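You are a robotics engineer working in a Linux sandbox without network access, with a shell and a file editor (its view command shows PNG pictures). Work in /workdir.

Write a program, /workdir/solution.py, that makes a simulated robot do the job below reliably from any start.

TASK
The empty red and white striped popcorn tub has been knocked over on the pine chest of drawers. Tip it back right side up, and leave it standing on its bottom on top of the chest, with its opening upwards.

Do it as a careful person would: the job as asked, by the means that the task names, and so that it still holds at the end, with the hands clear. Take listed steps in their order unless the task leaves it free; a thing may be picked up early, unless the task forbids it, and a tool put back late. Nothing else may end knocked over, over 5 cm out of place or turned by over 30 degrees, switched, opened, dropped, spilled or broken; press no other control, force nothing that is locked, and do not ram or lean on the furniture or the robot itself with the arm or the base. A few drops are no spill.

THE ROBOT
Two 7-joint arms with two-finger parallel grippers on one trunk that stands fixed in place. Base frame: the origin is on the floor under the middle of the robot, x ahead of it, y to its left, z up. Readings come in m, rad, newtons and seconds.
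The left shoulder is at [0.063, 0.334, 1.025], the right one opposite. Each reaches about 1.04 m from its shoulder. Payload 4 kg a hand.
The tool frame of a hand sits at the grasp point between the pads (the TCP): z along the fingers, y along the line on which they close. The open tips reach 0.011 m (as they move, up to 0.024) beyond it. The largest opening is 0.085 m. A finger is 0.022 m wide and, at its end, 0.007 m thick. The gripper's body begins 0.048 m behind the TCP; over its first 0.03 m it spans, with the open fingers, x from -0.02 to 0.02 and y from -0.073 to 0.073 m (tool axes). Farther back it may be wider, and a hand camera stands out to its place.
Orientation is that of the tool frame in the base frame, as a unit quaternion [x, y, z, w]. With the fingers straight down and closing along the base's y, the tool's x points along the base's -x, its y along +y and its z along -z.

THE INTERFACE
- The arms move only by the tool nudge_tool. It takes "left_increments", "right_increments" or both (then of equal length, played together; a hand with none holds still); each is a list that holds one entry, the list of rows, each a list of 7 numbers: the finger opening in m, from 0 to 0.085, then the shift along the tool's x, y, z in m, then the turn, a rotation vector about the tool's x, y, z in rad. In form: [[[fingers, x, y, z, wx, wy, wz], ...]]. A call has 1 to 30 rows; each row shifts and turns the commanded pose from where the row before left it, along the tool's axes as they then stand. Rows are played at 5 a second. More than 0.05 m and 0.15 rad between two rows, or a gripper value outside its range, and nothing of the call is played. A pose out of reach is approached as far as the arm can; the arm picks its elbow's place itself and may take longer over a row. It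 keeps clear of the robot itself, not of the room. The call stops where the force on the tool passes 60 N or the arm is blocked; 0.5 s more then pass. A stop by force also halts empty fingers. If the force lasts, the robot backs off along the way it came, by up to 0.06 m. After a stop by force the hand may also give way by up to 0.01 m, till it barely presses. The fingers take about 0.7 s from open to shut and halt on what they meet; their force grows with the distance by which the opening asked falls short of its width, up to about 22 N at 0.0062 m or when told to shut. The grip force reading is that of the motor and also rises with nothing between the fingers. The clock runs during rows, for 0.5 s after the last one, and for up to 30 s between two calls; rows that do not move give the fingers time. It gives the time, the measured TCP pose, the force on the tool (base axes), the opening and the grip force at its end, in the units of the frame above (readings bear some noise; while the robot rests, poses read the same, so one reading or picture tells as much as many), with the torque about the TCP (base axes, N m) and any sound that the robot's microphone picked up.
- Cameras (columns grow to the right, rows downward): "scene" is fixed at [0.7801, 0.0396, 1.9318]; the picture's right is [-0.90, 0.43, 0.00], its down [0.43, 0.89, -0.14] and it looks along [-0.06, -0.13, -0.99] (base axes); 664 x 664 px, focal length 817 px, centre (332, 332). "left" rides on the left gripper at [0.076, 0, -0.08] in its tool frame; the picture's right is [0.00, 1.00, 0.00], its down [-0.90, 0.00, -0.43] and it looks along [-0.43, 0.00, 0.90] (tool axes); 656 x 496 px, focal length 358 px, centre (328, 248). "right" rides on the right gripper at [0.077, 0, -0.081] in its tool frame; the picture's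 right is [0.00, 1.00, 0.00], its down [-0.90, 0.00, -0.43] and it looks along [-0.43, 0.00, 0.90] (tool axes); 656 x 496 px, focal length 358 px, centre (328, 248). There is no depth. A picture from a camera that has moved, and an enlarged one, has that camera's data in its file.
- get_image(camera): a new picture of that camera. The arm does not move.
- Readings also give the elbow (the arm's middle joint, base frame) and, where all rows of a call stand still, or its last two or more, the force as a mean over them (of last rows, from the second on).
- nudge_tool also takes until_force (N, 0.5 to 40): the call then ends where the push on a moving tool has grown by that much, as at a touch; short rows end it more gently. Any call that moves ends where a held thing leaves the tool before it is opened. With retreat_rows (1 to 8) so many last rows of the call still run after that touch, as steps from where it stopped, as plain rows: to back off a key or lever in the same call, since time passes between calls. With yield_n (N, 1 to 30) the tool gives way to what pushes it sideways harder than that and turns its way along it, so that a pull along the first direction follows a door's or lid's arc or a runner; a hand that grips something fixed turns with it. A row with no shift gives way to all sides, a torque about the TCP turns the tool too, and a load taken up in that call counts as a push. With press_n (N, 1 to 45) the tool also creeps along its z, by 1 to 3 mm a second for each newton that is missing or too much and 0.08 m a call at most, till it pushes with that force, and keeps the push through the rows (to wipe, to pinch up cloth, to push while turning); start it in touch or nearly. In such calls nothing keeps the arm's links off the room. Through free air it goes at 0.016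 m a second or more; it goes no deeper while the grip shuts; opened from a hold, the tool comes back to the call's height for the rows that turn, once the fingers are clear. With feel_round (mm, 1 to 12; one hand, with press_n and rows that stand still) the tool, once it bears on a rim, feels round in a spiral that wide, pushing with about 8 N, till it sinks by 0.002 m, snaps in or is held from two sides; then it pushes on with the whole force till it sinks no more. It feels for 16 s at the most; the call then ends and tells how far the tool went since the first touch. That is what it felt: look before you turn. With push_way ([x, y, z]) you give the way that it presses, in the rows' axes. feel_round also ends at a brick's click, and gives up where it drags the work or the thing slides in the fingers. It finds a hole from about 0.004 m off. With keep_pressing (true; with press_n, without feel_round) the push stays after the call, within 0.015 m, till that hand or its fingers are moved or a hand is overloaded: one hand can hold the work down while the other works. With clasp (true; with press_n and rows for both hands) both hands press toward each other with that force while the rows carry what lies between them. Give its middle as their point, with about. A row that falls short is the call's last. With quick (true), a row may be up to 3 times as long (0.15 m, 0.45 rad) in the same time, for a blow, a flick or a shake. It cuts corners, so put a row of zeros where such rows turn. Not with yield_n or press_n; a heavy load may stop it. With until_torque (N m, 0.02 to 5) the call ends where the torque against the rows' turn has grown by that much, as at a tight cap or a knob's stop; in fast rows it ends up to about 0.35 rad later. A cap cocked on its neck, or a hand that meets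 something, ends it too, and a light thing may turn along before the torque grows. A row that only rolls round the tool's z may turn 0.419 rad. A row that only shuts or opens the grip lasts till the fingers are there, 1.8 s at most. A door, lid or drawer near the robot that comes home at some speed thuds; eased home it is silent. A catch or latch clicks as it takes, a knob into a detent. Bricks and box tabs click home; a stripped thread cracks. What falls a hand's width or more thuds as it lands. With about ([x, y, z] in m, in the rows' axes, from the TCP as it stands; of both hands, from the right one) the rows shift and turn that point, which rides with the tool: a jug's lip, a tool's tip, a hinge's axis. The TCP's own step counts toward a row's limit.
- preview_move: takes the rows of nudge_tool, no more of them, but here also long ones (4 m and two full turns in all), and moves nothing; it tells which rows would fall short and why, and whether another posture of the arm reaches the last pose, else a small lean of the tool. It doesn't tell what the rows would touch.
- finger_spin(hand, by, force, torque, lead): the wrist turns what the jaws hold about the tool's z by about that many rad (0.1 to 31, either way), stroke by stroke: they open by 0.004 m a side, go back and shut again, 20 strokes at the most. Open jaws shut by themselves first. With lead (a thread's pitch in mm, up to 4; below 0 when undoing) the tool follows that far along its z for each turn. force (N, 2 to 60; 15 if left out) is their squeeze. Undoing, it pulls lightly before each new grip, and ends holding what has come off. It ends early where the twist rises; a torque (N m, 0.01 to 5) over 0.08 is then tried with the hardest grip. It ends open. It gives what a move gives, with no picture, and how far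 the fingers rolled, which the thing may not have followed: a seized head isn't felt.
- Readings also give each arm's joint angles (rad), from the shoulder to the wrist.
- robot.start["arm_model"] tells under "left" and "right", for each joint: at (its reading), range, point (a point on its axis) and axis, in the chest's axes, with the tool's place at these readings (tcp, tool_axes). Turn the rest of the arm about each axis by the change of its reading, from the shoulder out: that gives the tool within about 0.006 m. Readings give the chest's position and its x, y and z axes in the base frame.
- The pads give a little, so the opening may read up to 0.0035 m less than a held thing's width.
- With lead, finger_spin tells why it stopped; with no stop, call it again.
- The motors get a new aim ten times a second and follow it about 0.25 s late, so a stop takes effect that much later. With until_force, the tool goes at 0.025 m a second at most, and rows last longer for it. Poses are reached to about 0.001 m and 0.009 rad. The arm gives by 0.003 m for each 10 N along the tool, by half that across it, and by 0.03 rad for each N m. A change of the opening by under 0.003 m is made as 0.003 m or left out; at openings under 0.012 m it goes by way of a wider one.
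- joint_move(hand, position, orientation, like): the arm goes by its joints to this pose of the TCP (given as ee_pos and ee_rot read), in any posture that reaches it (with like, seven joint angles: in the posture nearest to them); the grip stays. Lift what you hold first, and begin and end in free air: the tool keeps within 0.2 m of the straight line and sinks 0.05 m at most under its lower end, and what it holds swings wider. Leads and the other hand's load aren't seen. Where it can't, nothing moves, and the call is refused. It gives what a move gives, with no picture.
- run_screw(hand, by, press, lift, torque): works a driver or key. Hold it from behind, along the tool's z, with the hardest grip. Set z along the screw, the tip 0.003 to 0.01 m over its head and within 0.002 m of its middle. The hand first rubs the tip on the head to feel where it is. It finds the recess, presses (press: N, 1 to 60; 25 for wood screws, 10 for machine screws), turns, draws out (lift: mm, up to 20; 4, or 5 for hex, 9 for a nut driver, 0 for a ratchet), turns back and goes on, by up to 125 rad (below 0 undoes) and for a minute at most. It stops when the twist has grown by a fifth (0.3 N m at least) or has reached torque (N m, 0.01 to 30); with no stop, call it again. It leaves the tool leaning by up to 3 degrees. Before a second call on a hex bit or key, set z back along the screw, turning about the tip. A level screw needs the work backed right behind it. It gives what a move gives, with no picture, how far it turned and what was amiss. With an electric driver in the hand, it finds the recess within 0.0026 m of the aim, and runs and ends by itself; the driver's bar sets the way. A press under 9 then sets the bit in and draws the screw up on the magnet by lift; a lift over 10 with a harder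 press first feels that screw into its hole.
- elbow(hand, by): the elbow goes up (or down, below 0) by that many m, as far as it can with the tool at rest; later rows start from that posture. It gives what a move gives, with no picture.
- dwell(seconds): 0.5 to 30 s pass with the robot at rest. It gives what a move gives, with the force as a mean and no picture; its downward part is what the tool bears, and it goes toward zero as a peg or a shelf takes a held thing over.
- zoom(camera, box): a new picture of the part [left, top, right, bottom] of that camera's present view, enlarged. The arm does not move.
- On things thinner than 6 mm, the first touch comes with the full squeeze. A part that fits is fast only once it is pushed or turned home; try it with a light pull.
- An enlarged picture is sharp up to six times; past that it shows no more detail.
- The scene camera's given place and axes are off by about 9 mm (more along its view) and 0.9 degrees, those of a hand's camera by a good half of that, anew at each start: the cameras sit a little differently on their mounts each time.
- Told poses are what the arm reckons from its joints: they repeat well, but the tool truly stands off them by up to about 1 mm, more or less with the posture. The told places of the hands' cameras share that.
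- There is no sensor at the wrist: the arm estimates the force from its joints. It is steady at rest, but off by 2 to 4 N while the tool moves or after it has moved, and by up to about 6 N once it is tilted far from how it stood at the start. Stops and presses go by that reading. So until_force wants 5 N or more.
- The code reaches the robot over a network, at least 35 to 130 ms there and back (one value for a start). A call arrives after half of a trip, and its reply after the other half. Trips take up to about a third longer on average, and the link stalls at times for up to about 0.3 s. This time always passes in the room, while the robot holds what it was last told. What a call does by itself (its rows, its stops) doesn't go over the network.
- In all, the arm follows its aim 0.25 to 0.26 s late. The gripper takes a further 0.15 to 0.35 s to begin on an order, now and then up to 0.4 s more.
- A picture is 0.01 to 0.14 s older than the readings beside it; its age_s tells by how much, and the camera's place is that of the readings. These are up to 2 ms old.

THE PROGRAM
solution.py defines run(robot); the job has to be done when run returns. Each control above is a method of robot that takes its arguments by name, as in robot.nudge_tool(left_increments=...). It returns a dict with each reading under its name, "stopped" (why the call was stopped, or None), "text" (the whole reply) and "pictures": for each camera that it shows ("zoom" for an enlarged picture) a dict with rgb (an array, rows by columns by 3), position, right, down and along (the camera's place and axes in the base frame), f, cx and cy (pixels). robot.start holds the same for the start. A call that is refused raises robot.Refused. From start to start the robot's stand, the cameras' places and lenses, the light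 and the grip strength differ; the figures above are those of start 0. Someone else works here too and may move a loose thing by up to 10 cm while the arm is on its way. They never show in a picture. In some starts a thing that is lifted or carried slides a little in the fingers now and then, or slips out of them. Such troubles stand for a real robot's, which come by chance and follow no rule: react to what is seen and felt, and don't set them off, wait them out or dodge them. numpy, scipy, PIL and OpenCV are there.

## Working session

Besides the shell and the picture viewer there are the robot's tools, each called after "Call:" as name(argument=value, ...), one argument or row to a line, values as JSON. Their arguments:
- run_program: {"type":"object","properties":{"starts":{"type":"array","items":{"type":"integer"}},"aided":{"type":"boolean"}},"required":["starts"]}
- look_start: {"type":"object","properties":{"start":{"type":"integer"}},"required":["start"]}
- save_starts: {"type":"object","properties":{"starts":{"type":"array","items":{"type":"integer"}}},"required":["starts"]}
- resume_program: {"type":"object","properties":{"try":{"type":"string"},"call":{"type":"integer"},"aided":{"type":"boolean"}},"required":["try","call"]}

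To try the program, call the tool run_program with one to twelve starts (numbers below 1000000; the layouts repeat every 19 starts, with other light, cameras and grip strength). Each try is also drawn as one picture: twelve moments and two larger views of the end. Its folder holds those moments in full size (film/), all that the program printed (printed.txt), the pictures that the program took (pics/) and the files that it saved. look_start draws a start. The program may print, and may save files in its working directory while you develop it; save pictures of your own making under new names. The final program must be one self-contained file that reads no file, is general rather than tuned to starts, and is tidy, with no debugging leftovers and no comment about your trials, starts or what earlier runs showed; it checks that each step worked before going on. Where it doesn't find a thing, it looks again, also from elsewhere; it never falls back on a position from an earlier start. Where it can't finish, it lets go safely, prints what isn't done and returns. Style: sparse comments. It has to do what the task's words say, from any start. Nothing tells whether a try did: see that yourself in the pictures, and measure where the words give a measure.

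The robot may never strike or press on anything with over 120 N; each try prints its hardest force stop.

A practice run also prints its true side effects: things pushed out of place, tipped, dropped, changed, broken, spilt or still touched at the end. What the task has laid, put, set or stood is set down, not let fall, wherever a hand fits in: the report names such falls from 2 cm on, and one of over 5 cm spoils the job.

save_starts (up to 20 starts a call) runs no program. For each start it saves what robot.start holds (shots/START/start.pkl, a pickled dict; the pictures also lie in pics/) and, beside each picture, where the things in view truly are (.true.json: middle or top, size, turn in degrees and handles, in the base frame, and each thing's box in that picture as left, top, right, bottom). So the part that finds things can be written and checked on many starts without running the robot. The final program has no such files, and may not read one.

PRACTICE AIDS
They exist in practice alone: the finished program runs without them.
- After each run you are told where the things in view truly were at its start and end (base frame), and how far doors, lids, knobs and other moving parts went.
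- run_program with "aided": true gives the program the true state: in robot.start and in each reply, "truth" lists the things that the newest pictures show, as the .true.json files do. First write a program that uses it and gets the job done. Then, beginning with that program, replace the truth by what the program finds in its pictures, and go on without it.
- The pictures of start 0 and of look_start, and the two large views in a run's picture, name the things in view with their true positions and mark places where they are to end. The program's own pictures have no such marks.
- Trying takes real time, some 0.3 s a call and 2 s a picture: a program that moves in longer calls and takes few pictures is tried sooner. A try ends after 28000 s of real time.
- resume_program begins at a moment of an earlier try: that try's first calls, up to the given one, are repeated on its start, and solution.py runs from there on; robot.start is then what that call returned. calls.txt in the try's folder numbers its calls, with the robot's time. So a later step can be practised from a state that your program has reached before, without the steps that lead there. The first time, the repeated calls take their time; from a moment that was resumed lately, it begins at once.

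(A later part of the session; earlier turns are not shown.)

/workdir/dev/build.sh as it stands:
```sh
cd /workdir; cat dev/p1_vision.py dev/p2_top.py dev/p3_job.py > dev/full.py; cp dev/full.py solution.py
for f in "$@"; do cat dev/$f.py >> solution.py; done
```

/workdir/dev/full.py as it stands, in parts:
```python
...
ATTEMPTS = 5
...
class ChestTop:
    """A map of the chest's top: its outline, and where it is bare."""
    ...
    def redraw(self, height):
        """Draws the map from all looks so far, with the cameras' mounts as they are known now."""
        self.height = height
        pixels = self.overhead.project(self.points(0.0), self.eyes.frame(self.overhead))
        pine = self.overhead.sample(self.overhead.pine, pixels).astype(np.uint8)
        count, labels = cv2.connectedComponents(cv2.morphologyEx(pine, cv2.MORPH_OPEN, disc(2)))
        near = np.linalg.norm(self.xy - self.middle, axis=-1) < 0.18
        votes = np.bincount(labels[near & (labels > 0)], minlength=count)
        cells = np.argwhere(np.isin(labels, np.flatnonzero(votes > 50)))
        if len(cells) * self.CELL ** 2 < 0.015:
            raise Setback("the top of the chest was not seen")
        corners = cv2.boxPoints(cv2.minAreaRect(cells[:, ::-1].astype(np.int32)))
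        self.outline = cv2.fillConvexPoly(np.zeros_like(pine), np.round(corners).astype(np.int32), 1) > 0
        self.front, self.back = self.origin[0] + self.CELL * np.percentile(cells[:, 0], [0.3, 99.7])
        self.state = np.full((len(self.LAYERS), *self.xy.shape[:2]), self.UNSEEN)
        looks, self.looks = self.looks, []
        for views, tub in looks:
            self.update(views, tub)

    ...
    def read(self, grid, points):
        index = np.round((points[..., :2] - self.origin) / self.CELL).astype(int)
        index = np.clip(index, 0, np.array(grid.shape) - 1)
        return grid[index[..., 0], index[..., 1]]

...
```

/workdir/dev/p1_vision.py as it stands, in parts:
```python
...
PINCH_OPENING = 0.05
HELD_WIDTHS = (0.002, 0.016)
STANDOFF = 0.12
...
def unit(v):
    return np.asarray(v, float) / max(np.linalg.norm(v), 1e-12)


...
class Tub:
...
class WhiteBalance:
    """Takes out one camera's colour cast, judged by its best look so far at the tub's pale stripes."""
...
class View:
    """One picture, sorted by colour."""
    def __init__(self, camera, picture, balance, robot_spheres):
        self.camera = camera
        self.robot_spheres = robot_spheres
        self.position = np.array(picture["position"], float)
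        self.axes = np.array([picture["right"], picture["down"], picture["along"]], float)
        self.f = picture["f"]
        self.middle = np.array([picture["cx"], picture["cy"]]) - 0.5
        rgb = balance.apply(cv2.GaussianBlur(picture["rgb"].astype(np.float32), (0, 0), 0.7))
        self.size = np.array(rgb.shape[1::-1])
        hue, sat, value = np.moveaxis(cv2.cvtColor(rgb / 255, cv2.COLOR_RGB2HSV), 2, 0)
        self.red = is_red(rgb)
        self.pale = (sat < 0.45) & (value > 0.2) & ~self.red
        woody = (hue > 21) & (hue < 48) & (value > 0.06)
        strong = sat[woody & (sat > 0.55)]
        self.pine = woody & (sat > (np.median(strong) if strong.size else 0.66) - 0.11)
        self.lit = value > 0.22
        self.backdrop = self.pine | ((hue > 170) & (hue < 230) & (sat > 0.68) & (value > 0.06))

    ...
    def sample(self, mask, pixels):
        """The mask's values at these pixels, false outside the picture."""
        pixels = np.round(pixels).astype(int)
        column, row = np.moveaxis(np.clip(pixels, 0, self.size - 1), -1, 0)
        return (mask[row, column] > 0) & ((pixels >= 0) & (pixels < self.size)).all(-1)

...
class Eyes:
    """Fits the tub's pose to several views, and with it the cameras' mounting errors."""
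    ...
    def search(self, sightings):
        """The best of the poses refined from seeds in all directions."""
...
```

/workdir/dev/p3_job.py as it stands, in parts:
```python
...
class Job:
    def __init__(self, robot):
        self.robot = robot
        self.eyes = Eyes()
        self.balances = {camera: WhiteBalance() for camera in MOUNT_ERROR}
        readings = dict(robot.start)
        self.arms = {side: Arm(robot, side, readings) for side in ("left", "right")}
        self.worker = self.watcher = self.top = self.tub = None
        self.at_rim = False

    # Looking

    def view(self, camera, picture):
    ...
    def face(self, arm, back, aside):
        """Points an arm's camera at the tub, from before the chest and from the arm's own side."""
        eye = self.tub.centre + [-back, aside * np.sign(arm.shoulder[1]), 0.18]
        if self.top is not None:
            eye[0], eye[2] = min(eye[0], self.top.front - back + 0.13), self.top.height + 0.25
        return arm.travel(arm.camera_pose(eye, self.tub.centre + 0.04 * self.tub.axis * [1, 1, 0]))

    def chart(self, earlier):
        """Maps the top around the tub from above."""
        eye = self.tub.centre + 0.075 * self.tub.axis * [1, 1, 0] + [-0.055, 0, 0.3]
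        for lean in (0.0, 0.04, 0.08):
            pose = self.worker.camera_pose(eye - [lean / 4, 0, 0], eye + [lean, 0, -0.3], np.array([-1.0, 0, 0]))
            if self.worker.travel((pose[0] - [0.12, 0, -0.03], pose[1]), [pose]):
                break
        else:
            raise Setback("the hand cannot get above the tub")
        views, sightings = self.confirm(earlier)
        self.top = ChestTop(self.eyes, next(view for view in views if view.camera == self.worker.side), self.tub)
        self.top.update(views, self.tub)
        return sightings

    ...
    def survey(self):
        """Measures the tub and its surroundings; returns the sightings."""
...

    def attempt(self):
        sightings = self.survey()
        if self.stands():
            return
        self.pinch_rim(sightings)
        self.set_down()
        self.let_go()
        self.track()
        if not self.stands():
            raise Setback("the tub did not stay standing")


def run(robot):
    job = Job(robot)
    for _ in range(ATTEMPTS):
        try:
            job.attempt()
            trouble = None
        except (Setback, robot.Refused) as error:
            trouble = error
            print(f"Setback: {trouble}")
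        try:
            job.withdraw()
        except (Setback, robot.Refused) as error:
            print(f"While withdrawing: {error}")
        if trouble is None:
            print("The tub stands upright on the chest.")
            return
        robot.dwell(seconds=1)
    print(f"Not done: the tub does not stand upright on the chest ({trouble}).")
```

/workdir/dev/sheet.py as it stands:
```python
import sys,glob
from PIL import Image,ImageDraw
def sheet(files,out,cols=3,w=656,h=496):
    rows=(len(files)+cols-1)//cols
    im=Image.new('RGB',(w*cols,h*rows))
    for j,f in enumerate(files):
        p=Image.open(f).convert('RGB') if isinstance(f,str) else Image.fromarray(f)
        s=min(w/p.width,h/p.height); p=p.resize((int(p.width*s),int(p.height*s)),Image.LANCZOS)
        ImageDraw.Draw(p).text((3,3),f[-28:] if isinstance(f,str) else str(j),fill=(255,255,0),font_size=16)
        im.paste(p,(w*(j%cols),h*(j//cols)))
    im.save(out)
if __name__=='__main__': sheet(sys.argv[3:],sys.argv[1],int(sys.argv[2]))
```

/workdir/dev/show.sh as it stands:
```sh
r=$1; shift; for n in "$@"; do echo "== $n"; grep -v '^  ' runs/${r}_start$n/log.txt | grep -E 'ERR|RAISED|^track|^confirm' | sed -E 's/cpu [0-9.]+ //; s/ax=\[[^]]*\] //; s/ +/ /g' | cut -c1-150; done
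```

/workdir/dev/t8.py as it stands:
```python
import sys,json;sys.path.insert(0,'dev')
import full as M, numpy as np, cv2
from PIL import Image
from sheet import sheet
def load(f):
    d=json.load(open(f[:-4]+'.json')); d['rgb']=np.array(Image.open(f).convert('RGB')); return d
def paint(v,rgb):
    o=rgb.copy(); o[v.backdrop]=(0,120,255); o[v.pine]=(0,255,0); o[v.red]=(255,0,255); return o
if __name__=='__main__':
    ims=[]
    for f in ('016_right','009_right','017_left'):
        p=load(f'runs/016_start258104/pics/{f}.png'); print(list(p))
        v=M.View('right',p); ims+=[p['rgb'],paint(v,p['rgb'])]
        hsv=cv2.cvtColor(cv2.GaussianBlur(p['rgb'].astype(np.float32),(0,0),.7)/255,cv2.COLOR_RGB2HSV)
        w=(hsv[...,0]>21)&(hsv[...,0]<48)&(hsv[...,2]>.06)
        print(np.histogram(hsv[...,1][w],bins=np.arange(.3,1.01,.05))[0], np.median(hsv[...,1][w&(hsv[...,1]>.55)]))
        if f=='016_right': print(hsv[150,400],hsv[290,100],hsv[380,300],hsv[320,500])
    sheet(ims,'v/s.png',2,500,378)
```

```bash
cd /workdir && python - <<'E'
p='dev/p1_vision.py'; s=open(p).read()
s=s.replace('''        self.lit = value > 0.22
''','''        yellow = (rgb[..., 1] + 1) / (rgb[..., 2] + 1)
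        self.sure_pine = self.pine & (yellow > 0.84 * np.median(yellow[self.pine] if self.pine.any() else 2))
        self.lit = value > 0.22
''')
open(p,'w').write(s)
p='dev/p2_top.py'; s=open(p).read()
s=s.replace("self.overhead.sample(self.overhead.pine, pixels)","self.overhead.sample(self.overhead.sure_pine, pixels)")
open(p,'w').write(s)
E
sh dev/build.sh; cat > dev/t15.py <<'E'
import sys,json,glob;sys.path.insert(0,'dev')
import full as M, numpy as np, cv2
from t8 import load,paint
from sheet import sheet
np.set_printoptions(precision=3,suppress=True,linewidth=170)
R={0:[],1:[]}; ims={}
ds=sorted(glob.glob('runs/01[0456]_start*'))
for d in ds:
  for cast in((1,1,1),(1.25,1,.85),(1.4,1.4,1.4),(.6,.6,.6),(.78,1,1.1)):
    fs=sorted(glob.glob(d+'/pics/*_right.png'))[1:4]; wb=M.WhiteBalance()
    for f in fs:
        p=load(f); p['rgb']=np.clip(p['rgb']*np.array(cast),0,255).astype(np.uint8); v=M.View('right',p,wb,())
    c=np.array(p['position'])+[.055,.075,-.3]; tub=M.Tub(np.array([c[0],c[1],.769]),M.unit([0,-.9934,.115]))
    if cast==(1,1,1): o=p['rgb'].copy(); o[v.pine]=(255,0,0); o[v.sure_pine]=(0,255,0); ims[d[5:]]=o
    for k in(1,0):
        if k==0: v.sure_pine=v.pine
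        t=M.ChestTop(M.Eyes(),v,tub); xy=t.xy[t.outline]
        R[k].append([t.front-c[0],t.back-c[0],t.back-t.front,np.ptp(xy[:,0]),xy[:,1].min()-c[1],xy[:,1].max()-c[1]])
for k in R: A=np.array(R[k]); print(k,A.min(0),np.median(A,0),A.max(0),sep='\n')
sheet([ims[k] for k in('010_start303','014_start10101','016_start5872','016_start258104')],'v/s.png',4,380,288)
E
python dev/t15.py
```

```text
0
[-0.148  0.12   0.26   0.264 -0.216  0.252]
[-0.132  0.144  0.272  0.278 -0.196  0.268]
[-0.124  0.152  0.284  0.292 -0.18   0.276]
1
[-0.148  0.12   0.256  0.26  -0.212  0.252]
[-0.128  0.142  0.272  0.276 -0.196  0.268]
[-0.12   0.152  0.28   0.292 -0.18   0.272]
```

View /workdir/v/s.png

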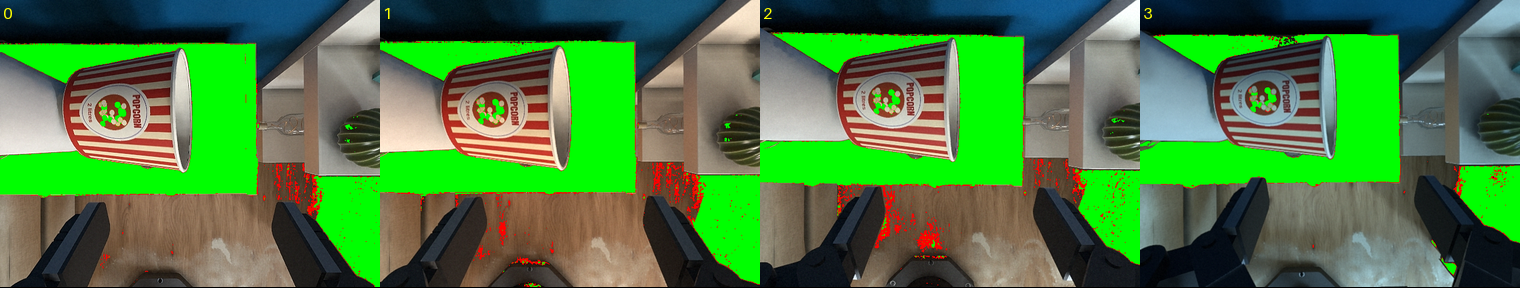

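```bash
cd /workdir && python - <<'E'
p='dev/p3_job.py'; s=open(p).read()
s=s.replace('''        self.at_rim = False

    # Looking''','''        self.at_rim = False
        self.step_back = 0.0

    # Looking''')
s=s.replace('''        eye = self.tub.centre + [-back, aside * np.sign(arm.shoulder[1]), 0.18]
        if self.top is not None:
            eye[0], eye[2] = min(eye[0], self.top.front - back + 0.13), self.top.height + 0.25
''','''        eye = self.tub.centre + [-back, aside * np.sign(arm.shoulder[1]), 0.18]
        if self.top is not None:
            eye[0], eye[2] = min(eye[0], self.top.front - back + 0.13), self.top.height + 0.25
        eye += self.step_back * np.array([-1, 0, 1])
''')
s=s.replace('''[-0.055, 0, 0.3]
''','''[-0.055 - self.step_back, 0, 0.3]
''')
s=s.replace('''    def attempt(self):
        sightings = self.survey()
''','''    def attempt(self, number):
        """One go at the whole job; later ones look from slightly different places."""
        self.step_back = 0.02 * (number % 3)
        sightings = self.survey()
''')
s=s.replace('''    for _ in range(ATTEMPTS):
        try:
            job.attempt()''','''    for number in range(ATTEMPTS):
        try:
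            job.attempt(number)''')
open(p,'w').write(s)
E
sh dev/build.sh log; diff dev/final_v1.py dev/full.py | grep -c '^>' ; awk 'length > 120 {print FILENAME": "FNR": "length}' dev/full.py
```

```text
39
```

Call:
run_program(
  starts=[258104,471,419,502,416,504,30011,30017,497,455,446,485],
)

```text
start 258104: the program ran to its end; ended at 55 s after 47 calls; force stops 0; side effects: none; picture: runs/023_start258104/film.png
truly, at the start (base frame, m): popcorn tub middle [0.92, -0.077, 0.769], turned -90.0 degrees; pine chest top top [0.922, 0.038, 0.697], turned -90.0 degrees
truly, at the end (base frame, m): popcorn tub middle [0.92, -0.171, 0.765], turned -88.0 degrees; pine chest top top [0.922, 0.038, 0.697], turned -90.0 degrees; tealight middle [0.855, -0.08, 0.705], turned -90.0 degrees; lamp pull chain middle [0.918, 0.185, 0.954], slid to -0.0 (shut 0.0, open 0.02); kitchen roll middle [0.92, 0.065, 0.812], turned -90.0 degrees; table lamp middle [0.922, 0.203, 0.935], turned -90.0 degrees; maraca middle [0.884, -0.514, 0.999], turned -81.0 degrees; tealight middle [0.985, -0.08, 0.705], turned -90.0 degrees; table lamp shade middle [0.922, 0.219, 1.117], turned to -0.0 degrees (shut 0.0, open 360.0); ceramic cactus ornament middle [0.885, -0.471, 0.71], turned -90.0 degrees
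truly, parts that move: table lamp shade turns from 0 (shut) to 360 (open) degrees: -0 at the start, -0 to -0 on the way, -0 at the end; lamp pull chain slides from 0 (shut) to 20 (open) mm: -0 at the start, -0 to -0 on the way, -0 at the end; top chest drawer slides from 0 (shut) to 190 (open) mm: 0 at the start, 0 to 0 on the way, 0 at the end
The tub stands upright on the chest.

start 471: the program ran to its end; ended at 59 s after 51 calls; force stops 0; side effects: none; picture: runs/023_start471/film.png
truly, at the start (base frame, m): popcorn tub middle [0.87, -0.027, 0.769], turned -90.0 degrees; pine chest top top [0.872, 0.088, 0.697], turned -90.0 degrees
truly, at the end (base frame, m): popcorn tub middle [0.876, -0.117, 0.765], turned -88.0 degrees; pine chest top top [0.872, 0.088, 0.697], turned -90.0 degrees; tealight middle [0.805, -0.03, 0.705], turned -90.0 degrees; kitchen roll middle [0.87, 0.115, 0.812], turned -90.0 degrees; lamp pull chain middle [0.868, 0.235, 0.954], slid to -0.0 (shut 0.0, open 0.02); table lamp middle [0.872, 0.253, 0.935], turned -90.0 degrees; tealight middle [0.937, -0.028, 0.705], turned -89.0 degrees; table lamp shade middle [0.872, 0.27, 1.117], turned to -0.0 degrees (shut 0.0, open 360.0); maraca middle [0.834, -0.464, 0.999], turned -81.0 degrees; top chest drawer middle [0.822, 0.088, 0.563], slid to 0.0 (shut 0.0, open 0.19)
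truly, parts that move: lamp pull chain slides from 0 (shut) to 20 (open) mm: -0 at the start, -0 to -0 on the way, -0 at the end; table lamp shade turns from 0 (shut) to 360 (open) degrees: -0 at the start, -0 to -0 on the way, -0 at the end; top chest drawer slides from 0 (shut) to 190 (open) mm: 0 at the start, 0 to 0 on the way, 0 at the end
The tub stands upright on the chest.

start 419: the program ran to its end; ended at 56 s after 47 calls; force stops 0; side effects: none; picture: runs/023_start419/film.png
truly, at the start (base frame, m): popcorn tub middle [0.87, -0.027, 0.769], turned -90.0 degrees
truly, at the end (base frame, m): popcorn tub middle [0.869, -0.121, 0.765], turned -88.0 degrees; pine chest top top [0.872, 0.088, 0.697], turned -90.0 degrees; tealight middle [0.805, -0.03, 0.705], turned -90.0 degrees; lamp pull chain middle [0.868, 0.235, 0.954], slid to -0.0 (shut 0.0, open 0.02); kitchen roll middle [0.87, 0.115, 0.812], turned -90.0 degrees; table lamp middle [0.872, 0.253, 0.935], turned -90.0 degrees; tealight middle [0.935, -0.03, 0.705], turned -90.0 degrees; maraca middle [0.834, -0.464, 0.999], turned -81.0 degrees; table lamp shade middle [0.872, 0.269, 1.117], turned to -0.0 degrees (shut 0.0, open 360.0); ceramic cactus ornament middle [0.835, -0.421, 0.71], turned -90.0 degrees
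truly, parts that move: lamp pull chain slides from 0 (shut) to 20 (open) mm: -0 at the start, -0 to -0 on the way, -0 at the end; table lamp shade turns from 0 (shut) to 360 (open) degrees: -0 at the start, -0 to -0 on the way, -0 at the end; top chest drawer slides from 0 (shut) to 190 (open) mm: 0 at the start, 0 to 0 on the way, 0 at the end
The tub stands upright on the chest.

start 502: the program ran to its end; ended at 59 s after 47 calls; force stops 0; side effects: none; picture: runs/023_start502/film.png
truly, at the start (base frame, m): popcorn tub middle [0.92, -0.077, 0.769], turned -90.0 degrees; pine chest top top [0.922, 0.038, 0.697], turned -90.0 degrees
truly, at the end (base frame, m): popcorn tub middle [0.922, -0.17, 0.765], turned -87.0 degrees; pine chest top top [0.922, 0.038, 0.697], turned -90.0 degrees; tealight middle [0.855, -0.08, 0.705], turned -90.0 degrees; kitchen roll middle [0.92, 0.065, 0.812], turned -90.0 degrees; lamp pull chain middle [0.918, 0.185, 0.954], slid to -0.0 (shut 0.0, open 0.02); table lamp middle [0.922, 0.203, 0.935], turned -90.0 degrees; tealight middle [0.985, -0.08, 0.705], turned -90.0 degrees; table lamp shade middle [0.922, 0.219, 1.117], turned to -0.0 degrees (shut 0.0, open 360.0); maraca middle [0.884, -0.514, 0.999], turned -81.0 degrees; top chest drawer middle [0.872, 0.038, 0.563], slid to 0.0 (shut 0.0, open 0.19); ceramic cactus ornament middle [0.885, -0.471, 0.71], turned -90.0 degrees
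truly, parts that move: lamp pull chain slides from 0 (shut) to 20 (open) mm: -0 at the start, -0 to -0 on the way, -0 at the end; table lamp shade turns from 0 (shut) to 360 (open) degrees: -0 at the start, -0 to -0 on the way, -0 at the end; top chest drawer slides from 0 (shut) to 190 (open) mm: 0 at the start, 0 to 0 on the way, 0 at the end
The tub stands upright on the chest.

start 416: the program ran to its end; ended at 54 s after 47 calls; force stops 0; side effects: none; picture: runs/023_start416/film.png
truly, at the start (base frame, m): popcorn tub middle [0.87, -0.027, 0.769], turned -90.0 degrees
truly, at the end (base frame, m): popcorn tub middle [0.869, -0.119, 0.765], turned -87.0 degrees; pine chest top top [0.872, 0.088, 0.697], turned -90.0 degrees; tealight middle [0.805, -0.03, 0.705], turned -90.0 degrees; kitchen roll middle [0.87, 0.115, 0.812], turned -90.0 degrees; lamp pull chain middle [0.868, 0.235, 0.954], slid to -0.0 (shut 0.0, open 0.02); table lamp middle [0.872, 0.253, 0.935], turned -90.0 degrees; tealight middle [0.935, -0.03, 0.705], turned -90.0 degrees; maraca middle [0.834, -0.464, 0.999], turned -81.0 degrees; table lamp shade middle [0.872, 0.269, 1.117], turned to -0.0 degrees (shut 0.0, open 360.0); ceramic cactus ornament middle [0.835, -0.421, 0.71], turned -90.0 degrees; top chest drawer middle [0.822, 0.088, 0.563], slid to 0.0 (shut 0.0, open 0.19)
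truly, parts that move: table lamp shade turns from 0 (shut) to 360 (open) degrees: -0 at the start, -0 to -0 on the way, -0 at the end; top chest drawer slides from 0 (shut) to 190 (open) mm: 0 at the start, 0 to 0 on the way, 0 at the end; lamp pull chain slides from 0 (shut) to 20 (open) mm: -0 at the start, -0 to -0 on the way, -0 at the end
The tub stands upright on the chest.

start 504: the program ran to its end; ended at 54 s after 47 calls; force stops 0; side effects: none; picture: runs/023_start504/film.png
truly, at the start (base frame, m): popcorn tub middle [0.87, -0.027, 0.769], turned -90.0 degrees
truly, at the end (base frame, m): popcorn tub middle [0.871, -0.124, 0.765], turned -87.0 degrees; pine chest top top [0.872, 0.088, 0.697], turned -90.0 degrees; tealight middle [0.805, -0.03, 0.705], turned -90.0 degrees; lamp pull chain middle [0.868, 0.235, 0.954], slid to -0.0 (shut 0.0, open 0.02); kitchen roll middle [0.87, 0.115, 0.812], turned -90.0 degrees; table lamp middle [0.872, 0.253, 0.935], turned -90.0 degrees; maraca middle [0.834, -0.464, 0.999], turned -81.0 degrees; tealight middle [0.935, -0.03, 0.705], turned -90.0 degrees; table lamp shade middle [0.872, 0.269, 1.117], turned to -0.0 degrees (shut 0.0, open 360.0); ceramic cactus ornament middle [0.835, -0.421, 0.71], turned -90.0 degrees
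truly, parts that move: lamp pull chain slides from 0 (shut) to 20 (open) mm: -0 at the start, -0 to -0 on the way, -0 at the end; table lamp shade turns from 0 (shut) to 360 (open) degrees: -0 at the start, -0 to -0 on the way, -0 at the end; top chest drawer slides from 0 (shut) to 190 (open) mm: 0 at the start, 0 to 0 on the way, 0 at the end
The tub stands upright on the chest.

start 30011: the program ran to its end; ended at 58 s after 47 calls; force stops 0; side effects: none; picture: runs/023_start30011/film.png
truly, at the start (base frame, m): popcorn tub middle [0.87, -0.027, 0.769], turned -90.0 degrees; pine chest top top [0.872, 0.088, 0.697], turned -90.0 degrees
truly, at the end (base frame, m): popcorn tub middle [0.869, -0.12, 0.765], turned -87.0 degrees; pine chest top top [0.872, 0.088, 0.697], turned -90.0 degrees; tealight middle [0.805, -0.03, 0.705], turned -90.0 degrees; lamp pull chain middle [0.868, 0.235, 0.954], slid to -0.0 (shut 0.0, open 0.02); kitchen roll middle [0.87, 0.115, 0.812], turned -90.0 degrees; table lamp middle [0.872, 0.253, 0.935], turned -90.0 degrees; tealight middle [0.935, -0.03, 0.705], turned -90.0 degrees; maraca middle [0.834, -0.464, 0.999], turned -81.0 degrees; table lamp shade middle [0.872, 0.269, 1.117], turned to -0.0 degrees (shut 0.0, open 360.0); ceramic cactus ornament middle [0.835, -0.421, 0.71], turned -90.0 degrees
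truly, parts that move: lamp pull chain slides from 0 (shut) to 20 (open) mm: -0 at the start, -0 to -0 on the way, -0 at the end; table lamp shade turns from 0 (shut) to 360 (open) degrees: -0 at the start, -0 to -0 on the way, -0 at the end; top chest drawer slides from 0 (shut) to 190 (open) mm: 0 at the start, 0 to 0 on the way, 0 at the end
The tub stands upright on the chest.

start 30017: the program ran to its end; ended at 55 s after 47 calls; force stops 0; side effects: none; picture: runs/023_start30017/film.png
truly, at the start (base frame, m): popcorn tub middle [0.92, -0.077, 0.769], turned -90.0 degrees
truly, at the end (base frame, m): popcorn tub middle [0.919, -0.172, 0.765], turned -87.0 degrees; pine chest top top [0.922, 0.038, 0.697], turned -90.0 degrees; tealight middle [0.855, -0.08, 0.705], turned -90.0 degrees; kitchen roll middle [0.92, 0.065, 0.812], turned -90.0 degrees; lamp pull chain middle [0.918, 0.185, 0.954], slid to -0.0 (shut 0.0, open 0.02); table lamp middle [0.922, 0.203, 0.935], turned -90.0 degrees; tealight middle [0.985, -0.08, 0.705], turned -90.0 degrees; maraca middle [0.884, -0.514, 0.999], turned -81.0 degrees; table lamp shade middle [0.922, 0.219, 1.117], turned to -0.0 degrees (shut 0.0, open 360.0); ceramic cactus ornament middle [0.885, -0.471, 0.71], turned -90.0 degrees; top chest drawer middle [0.872, 0.038, 0.563], slid to 0.0 (shut 0.0, open 0.19)
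truly, parts that move: table lamp shade turns from 0 (shut) to 360 (open) degrees: -0 at the start, -0 to -0 on the way, -0 at the end; top chest drawer slides from 0 (shut) to 190 (open) mm: 0 at the start, 0 to 0 on the way, 0 at the end; lamp pull chain slides from 0 (shut) to 20 (open) mm: -0 at the start, -0 to -0 on the way, -0 at the end
The tub stands upright on the chest.

start 497: the program ran to its end; ended at 56 s after 47 calls; force stops 0; side effects: none; picture: runs/023_start497/film.png
truly, at the start (base frame, m): popcorn tub middle [0.87, -0.127, 0.769], turned -90.0 degrees
truly, at the end (base frame, m): popcorn tub middle [0.862, -0.226, 0.765], turned -88.0 degrees; pine chest top top [0.871, -0.012, 0.697], turned -90.0 degrees; tealight middle [0.805, -0.13, 0.705], turned -90.0 degrees; lamp pull chain middle [0.868, 0.135, 0.954], slid to -0.0 (shut 0.0, open 0.02); kitchen roll middle [0.87, 0.015, 0.812], turned -90.0 degrees; table lamp middle [0.872, 0.153, 0.935], turned -90.0 degrees; maraca middle [0.834, -0.564, 0.999], turned -81.0 degrees; tealight middle [0.935, -0.13, 0.705], turned -90.0 degrees; table lamp shade middle [0.872, 0.169, 1.117], turned to -0.0 degrees (shut 0.0, open 360.0); ceramic cactus ornament middle [0.835, -0.521, 0.71], turned -90.0 degrees
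truly, parts that move: lamp pull chain slides from 0 (shut) to 20 (open) mm: -0 at the start, -0 to -0 on the way, -0 at the end; table lamp shade turns from 0 (shut) to 360 (open) degrees: -0 at the start, -0 to -0 on the way, -0 at the end; top chest drawer slides from 0 (shut) to 190 (open) mm: 0 at the start, 0 to 0 on the way, 0 at the end
The tub stands upright on the chest.

start 455: the program ran to its end; ended at 56 s after 47 calls; force stops 0; side effects: none; picture: runs/023_start455/film.png
truly, at the start (base frame, m): popcorn tub middle [0.92, -0.077, 0.769], turned -90.0 degrees; pine chest top top [0.922, 0.038, 0.697], turned -90.0 degrees
truly, at the end (base frame, m): popcorn tub middle [0.93, -0.163, 0.765], turned -83.0 degrees; pine chest top top [0.922, 0.038, 0.697], turned -90.0 degrees; tealight middle [0.855, -0.08, 0.705], turned -90.0 degrees; lamp pull chain middle [0.918, 0.185, 0.954], slid to -0.0 (shut 0.0, open 0.02); kitchen roll middle [0.92, 0.065, 0.812], turned -90.0 degrees; table lamp middle [0.922, 0.203, 0.935], turned -90.0 degrees; tealight middle [0.985, -0.08, 0.705], turned -90.0 degrees; maraca middle [0.884, -0.514, 0.999], turned -81.0 degrees; table lamp shade middle [0.922, 0.219, 1.117], turned to -0.0 degrees (shut 0.0, open 360.0); ceramic cactus ornament middle [0.885, -0.471, 0.71], turned -90.0 degrees
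truly, parts that move: lamp pull chain slides from 0 (shut) to 20 (open) mm: -0 at the start, -0 to -0 on the way, -0 at the end; table lamp shade turns from 0 (shut) to 360 (open) degrees: -0 at the start, -0 to -0 on the way, -0 at the end; top chest drawer slides from 0 (shut) to 190 (open) mm: 0 at the start, 0 to 0 on the way, 0 at the end
The tub stands upright on the chest.

start 446: the program ran to its end; ended at 52 s after 47 calls; force stops 0; side effects: none; picture: runs/023_start446/film.png
truly, at the start (base frame, m): popcorn tub middle [0.87, -0.127, 0.769], turned -90.0 degrees; pine chest top top [0.872, -0.012, 0.697], turned -90.0 degrees; table lamp shade middle [0.872, 0.17, 1.117], turned to -0.0 degrees (shut 0.0, open 360.0)
truly, at the end (base frame, m): popcorn tub middle [0.87, -0.22, 0.765], turned -87.0 degrees; pine chest top top [0.872, -0.012, 0.697], turned -90.0 degrees; tealight middle [0.805, -0.13, 0.705], turned -90.0 degrees; kitchen roll middle [0.87, 0.015, 0.812], turned -90.0 degrees; lamp pull chain middle [0.868, 0.135, 0.954], slid to -0.0 (shut 0.0, open 0.02); table lamp middle [0.872, 0.153, 0.935], turned -90.0 degrees; tealight middle [0.935, -0.13, 0.705], turned -90.0 degrees; table lamp shade middle [0.872, 0.17, 1.117], turned to -0.0 degrees (shut 0.0, open 360.0); maraca middle [0.834, -0.564, 0.999], turned -81.0 degrees; top chest drawer middle [0.822, -0.012, 0.563], slid to 0.0 (shut 0.0, open 0.19); ceramic cactus ornament middle [0.835, -0.521, 0.71], turned -90.0 degrees
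truly, parts that move: table lamp shade turns from 0 (shut) to 360 (open) degrees: -0 at the start, -0 to -0 on the way, -0 at the end; lamp pull chain slides from 0 (shut) to 20 (open) mm: -0 at the start, -0 to -0 on the way, -0 at the end; top chest drawer slides from 0 (shut) to 190 (open) mm: 0 at the start, 0 to 0 on the way, 0 at the end
The tub stands upright on the chest.

start 485: the program ran to its end; ended at 53 s after 47 calls; force stops 0; side effects: none; picture: runs/023_start485/film.png
truly, at the start (base frame, m): popcorn tub middle [0.87, -0.027, 0.769], turned -90.0 degrees; pine chest top top [0.872, 0.088, 0.697], turned -90.0 degrees
truly, at the end (base frame, m): popcorn tub middle [0.87, -0.119, 0.765], turned -86.0 degrees; pine chest top top [0.872, 0.088, 0.697], turned -90.0 degrees; tealight middle [0.805, -0.03, 0.705], turned -90.0 degrees; kitchen roll middle [0.87, 0.115, 0.812], turned -90.0 degrees; lamp pull chain middle [0.868, 0.235, 0.954], slid to -0.0 (shut 0.0, open 0.02); table lamp middle [0.872, 0.253, 0.935], turned -90.0 degrees; tealight middle [0.935, -0.03, 0.705], turned -90.0 degrees; maraca middle [0.834, -0.464, 0.999], turned -81.0 degrees; table lamp shade middle [0.872, 0.269, 1.117], turned to -0.0 degrees (shut 0.0, open 360.0); ceramic cactus ornament middle [0.835, -0.421, 0.71], turned -90.0 degrees; top chest drawer middle [0.822, 0.088, 0.563], slid to 0.0 (shut 0.0, open 0.19)
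truly, parts that move: lamp pull chain slides from 0 (shut) to 20 (open) mm: -0 at the start, -0 to -0 on the way, -0 at the end; table lamp shade turns from 0 (shut) to 360 (open) degrees: -0 at the start, -0 to -0 on the way, -0 at the end; top chest drawer slides from 0 (shut) to 190 (open) mm: 0 at the start, 0 to 0 on the way, 0 at the end
The tub stands upright on the chest.
```

```bash
cd /workdir && for n in 471 455 419; do echo == $n; grep -v '^  ' runs/023_start$n/log.txt | grep -E '^track|^confirm|^lower' | sed -E 's/cpu [0-9.]+ //; s/ax=\[[^]]*\] //; s/ +/ /g' | cut -c1-150; done; grep nudge runs/023_start471/log.txt | tail -8 | sed -E 's/q=\[[^]]*\]//' | cut -c1-190; python - <<'E'
import sys,pickle;sys.path.insert(0,'dev')
from sheet import sheet
ims=[]
for n in(471,455,419):
    m=pickle.load(open(f'runs/023_start{n}/maps.pkl','rb')); ims+=[m[0],m[2],m[4],m[5]]
sheet(ims,'v/s.png',4,360,226)
E
```

```text
== 471
track #10 c=[ 0.8698 -0.0299 0.7712] tilt=83.3 low=0.6989 r0.00 l0.00 s0.00
confirm #16 c=[ 0.8669 -0.0275 0.7711] tilt=83.3 low=0.6987 r0.00 l0.00 s0.00 r0.00
confirm #21 c=[ 0.8682 -0.0275 0.7699] tilt=83.4 low=0.6975 top=0.6987 r0.00 l0.00 s0.00 r0.00 r0.00 place=[ 0.879 -0.124]
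track #25 c=[ 0.8684 -0.0267 0.7696] tilt=83.5 low=0.6971 top=0.6975 r0.00 l0.00 s0.00 place=[ 0.867 -0.116]
track #31 c=[ 0.8669 -0.0575 0.7905] tilt=36.0 low=0.6985 top=0.6975 r0.00 l0.00 s0.00 place=[ 0.879 -0.108]
track #36 c=[ 0.8776 -0.1071 0.7856] tilt=1.3 low=0.7167 top=0.6975 r0.00 l0.00 s0.00 place=[ 0.871 -0.116]
track #41 c=[ 0.8714 -0.1153 0.7872] tilt=0.7 low=0.7190 top=0.6975 r0.00 l0.00 s0.00 place=[ 0.871 -0.116]
lower #42 c=[ 0.8721 -0.1145 0.7655] tilt=0.7 low=0.6973 top=0.6975
track #45 c=[ 0.8725 -0.1157 0.7663] tilt=0.3 low=0.6984 top=0.6975 r0.00 l0.00 s0.00 place=[ 0.871 -0.116]
track #50 c=[ 0.873 -0.1157 0.7666] tilt=0.3 low=0.6988 top=0.6975 r0.00 l0.00 s0.00 place=[ 0.875 -0.12 ]
== 455
track #10 c=[ 0.9178 -0.0769 0.7714] tilt=83.4 low=0.6989 r0.00 l0.00 s0.00
confirm #16 c=[ 0.9187 -0.0783 0.7715] tilt=83.3 low=0.6992 r0.00 l0.00 s0.00 r0.00
confirm #22 c=[ 0.9198 -0.0781 0.7702] tilt=83.2 low=0.6981 top=0.6992 r0.00 l0.00 s0.00 r0.00 r0.00 place=[ 0.903 -0.182]
track #26 c=[ 0.9206 -0.0771 0.7698] tilt=83.4 low=0.6973 top=0.6981 r0.00 l0.00 s0.00 place=[ 0.915 -0.174]
track #32 c=[ 0.9187 -0.1199 0.8143] tilt=41.2 low=0.7216 top=0.6981 r0.00 l0.00 s0.00 place=[ 0.923 -0.17 ]
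track #37 c=[ 0.9275 -0.168 0.7915] tilt=3.9 low=0.7198 top=0.6981 r0.00 l0.00 s0.00 place=[ 0.923 -0.17 ]
lower #38 c=[ 0.9272 -0.168 0.7695] tilt=3.7 low=0.6980 top=0.6981
track #41 c=[ 0.9274 -0.1685 0.7699] tilt=3.7 low=0.6984 top=0.6981 r0.00 l0.00 s0.00 place=[ 0.923 -0.17 ]
track #46 c=[ 0.9285 -0.1636 0.7668] tilt=0.2 low=0.6991 top=0.6981 r0.00 l0.00 s0.00 place=[ 0.923 -0.17 ]
== 419
track #10 c=[ 0.8666 -0.0254 0.7727] tilt=83.6 low=0.7001 r0.00 l0.00 s0.00
confirm #16 c=[ 0.8683 -0.0283 0.7725] tilt=83.5 low=0.6999 r0.00 l0.00 s0.00 r0.00
confirm #22 c=[ 0.8697 -0.028 0.7701] tilt=83.3 low=0.6979 top=0.6999 r0.00 l0.00 s0.00 r0.00 r0.00 place=[ 0.852 -0.132]
track #26 c=[ 0.8702 -0.0275 0.77 ] tilt=83.5 low=0.6974 top=0.6979 r0.00 l0.00 s0.00 place=[ 0.86 -0.124]
track #32 c=[ 0.8647 -0.0708 0.8137] tilt=40.9 low=0.7210 top=0.6979 r0.00 l0.00 s0.00 place=[ 0.868 -0.12 ]
track #37 c=[ 0.8664 -0.1205 0.7901] tilt=0.9 low=0.7216 top=0.6979 r0.00 l0.00 place=[ 0.868 -0.12 ]
lower #38 c=[ 0.8674 -0.1208 0.7669] tilt=1.0 low=0.6983 top=0.6979
track #41 c=[ 0.8682 -0.1207 0.7673] tilt=1.0 low=0.6988 top=0.6979 r0.00 l0.00 place=[ 0.868 -0.12 ]
track #46 c=[ 0.868 -0.1209 0.7669] tilt=0.1 low=0.6992 top=0.6979 r0.00 l0.00 s0.00 place=[ 0.868 -0.12 ]
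  #26 nudge right 2 t=35.3 p=[0.8487, -0.0738, 0.8488] F=[-0.1, 0.3, -1.9] w=0.0052 g=38.7  stop= 
  #28 nudge right 11 t=38.9 p=[0.8485, -0.0499, 0.9047] F=[-0.9, -0.5, 1.7] w=0.0028 g=35.5  stop= 
  #33 nudge right 14 t=44.2 p=[0.8586, -0.035, 0.8741] F=[-0.3, -1.7, -1.9] w=0.0028 g=35.7  stop= 
  #38 nudge right 7 t=47.4 p=[0.8524, -0.0422, 0.8751] F=[-0.7, -1.7, -1.0] w=0.0028 g=35.6  stop= 
  #42 nudge right 15 t=52.0 p=[0.8525, -0.0417, 0.8535] F=[-1.4, -0.2, 0.2] w=0.0028 g=35.0  stop=stopped in row 15 (right hand): the force on the tool change 
  #46 nudge right 2 t=54.5 p=[0.8526, -0.0417, 0.8535] F=[-1.1, -0.3, -0.4] w=0.04 g=0.1  stop= 
  #47 nudge right 8 t=56.6 p=[0.7651, -0.061, 0.9454] F=[1.0, -0.4, -0.4] w=0.04 g=0.0  stop= 
  #51 nudge right 4 t=58.7 p=[0.6552, -0.061, 0.948] F=[1.0, -0.1, -0.8] w=0.04 g=0.1  stop= 
```

View /workdir/v/s.png

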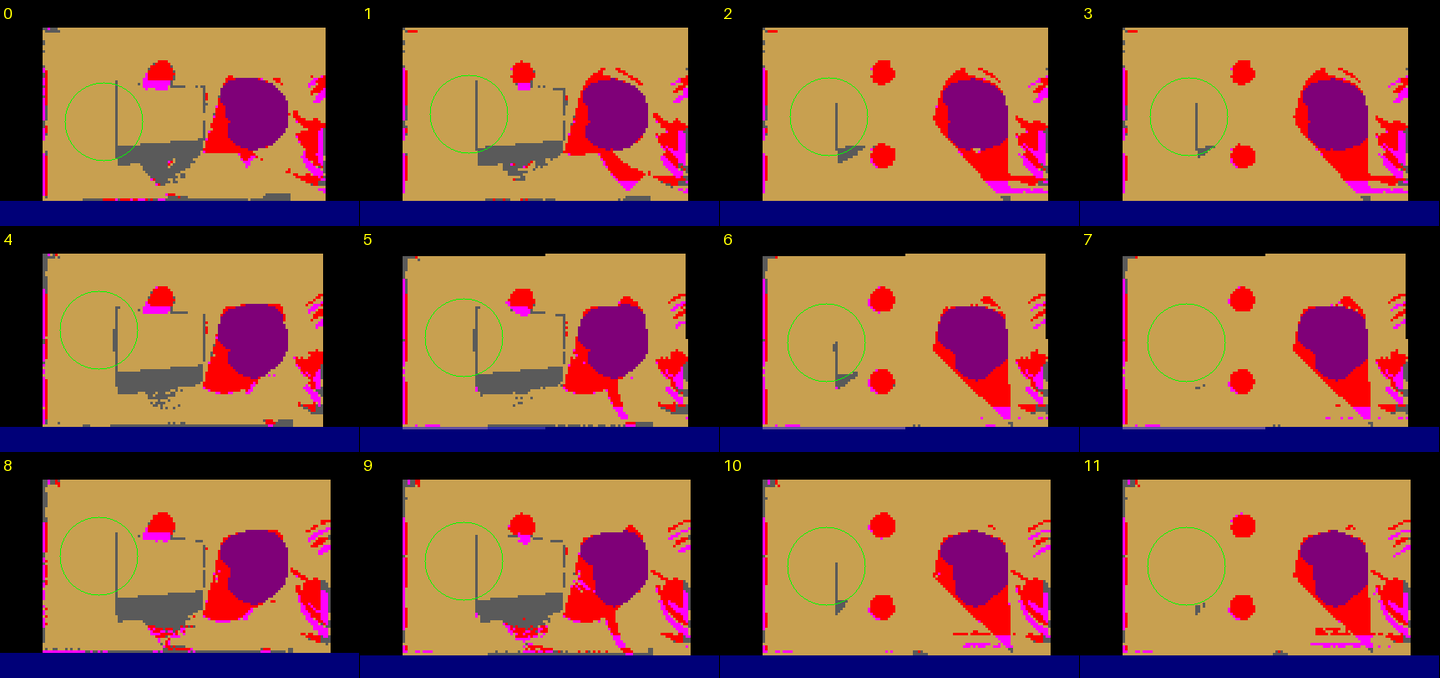

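```bash
cd /workdir && cat > dev/t16.py <<'E'
import glob,re,collections
C=collections.defaultdict(set)
for f in sorted(glob.glob('runs/*/log.txt')):
    for l in open(f):
        m=re.search(r'nudge right.* w=(\S+) g=(\S+)',l)
        if m and float(m[1])<0.0042: C[round(float(m[1]),4)].add((f.split('/')[1],round(float(m[2]))))
for w in sorted(C): 
    d={}
    for n,g in C[w]: d[n]=g
    print(w,len(d),list(d.items())[:5])
E
python dev/t16.py; cat dev/slip.py; python - <<'E'
import sys,glob;sys.path.insert(0,'/workdir/dev')
from sheet import sheet
p='/workdir/runs/023_start471/pics/'
L=sorted(glob.glob(p+'*_left.png')); R=sorted(glob.glob(p+'*_right.png'))
sheet(L[5:8]+R[5:8],'/workdir/v/s.png',3,440,333)
E
```

```text
0.0 10 [('011_start6', 20), ('011_start2', 31), ('012_start4', 18), ('011_start3', 18), ('012_start3', 19)]
0.0028 2 [('023_start471', 35), ('011_start1', 37)]
0.0032 1 [('011_start1', 38)]


class _Slip:
    def __init__(s): s.rows=0; s.at=None; s.done=False
    def __call__(s,spy,k,kw):
        if s.at is None:
            rng=np.random.default_rng(int(spy.start['pictures']['scene']['rgb'].sum()))
            s.at=int(rng.integers(2,24)); s.back=float(rng.choice([0,0.02]))
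        if s.done or k!='nudge_tool' or 'right_increments' not in kw: return
        rows=kw['right_increments'][0]
        if rows[0][0]!=0 or spy.state['right_width']>0.016: return
        if s.rows+len(rows)<s.at: s.rows+=len(rows); return
        s.done=True; r=spy._r
        r.nudge_tool(right_increments=[rows[:s.at-s.rows]])
        rep=r.nudge_tool(right_increments=[[[0.03,0,0,0,0,0,0]]*4+[[0.03,0,0,-s.back/2,0,0,0]]*2])
        rep=dict(r.nudge_tool(right_increments=[[[0,0,0,0,0,0,0]]*2])); rep['stopped']='harness slip'
        print('harness slip at row',s.at,s.back,rep['right_width']); return rep
_HOOK=_Slip()
```

View /workdir/v/s.png

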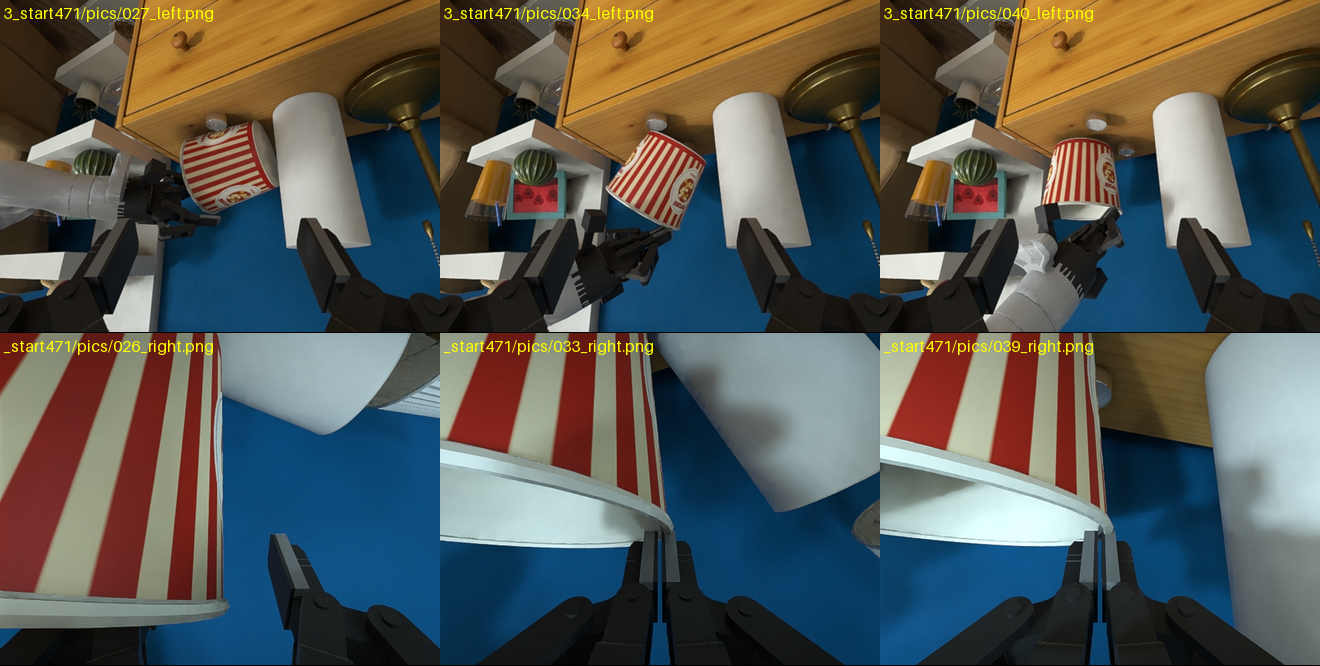

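```bash
cd /workdir && sed -i 's/^HELD_WIDTHS = (0.002, 0.016)/HELD_WIDTHS = (0.001, 0.016)/' dev/p1_vision.py && sh dev/build.sh log slip && grep -n HELD_WIDTHS solution.py
```

```text
35:HELD_WIDTHS = (0.001, 0.016)
504:        return self.opening == 0 and HELD_WIDTHS[0] < self.readings[f"{self.side}_width"] < HELD_WIDTHS[1]
```

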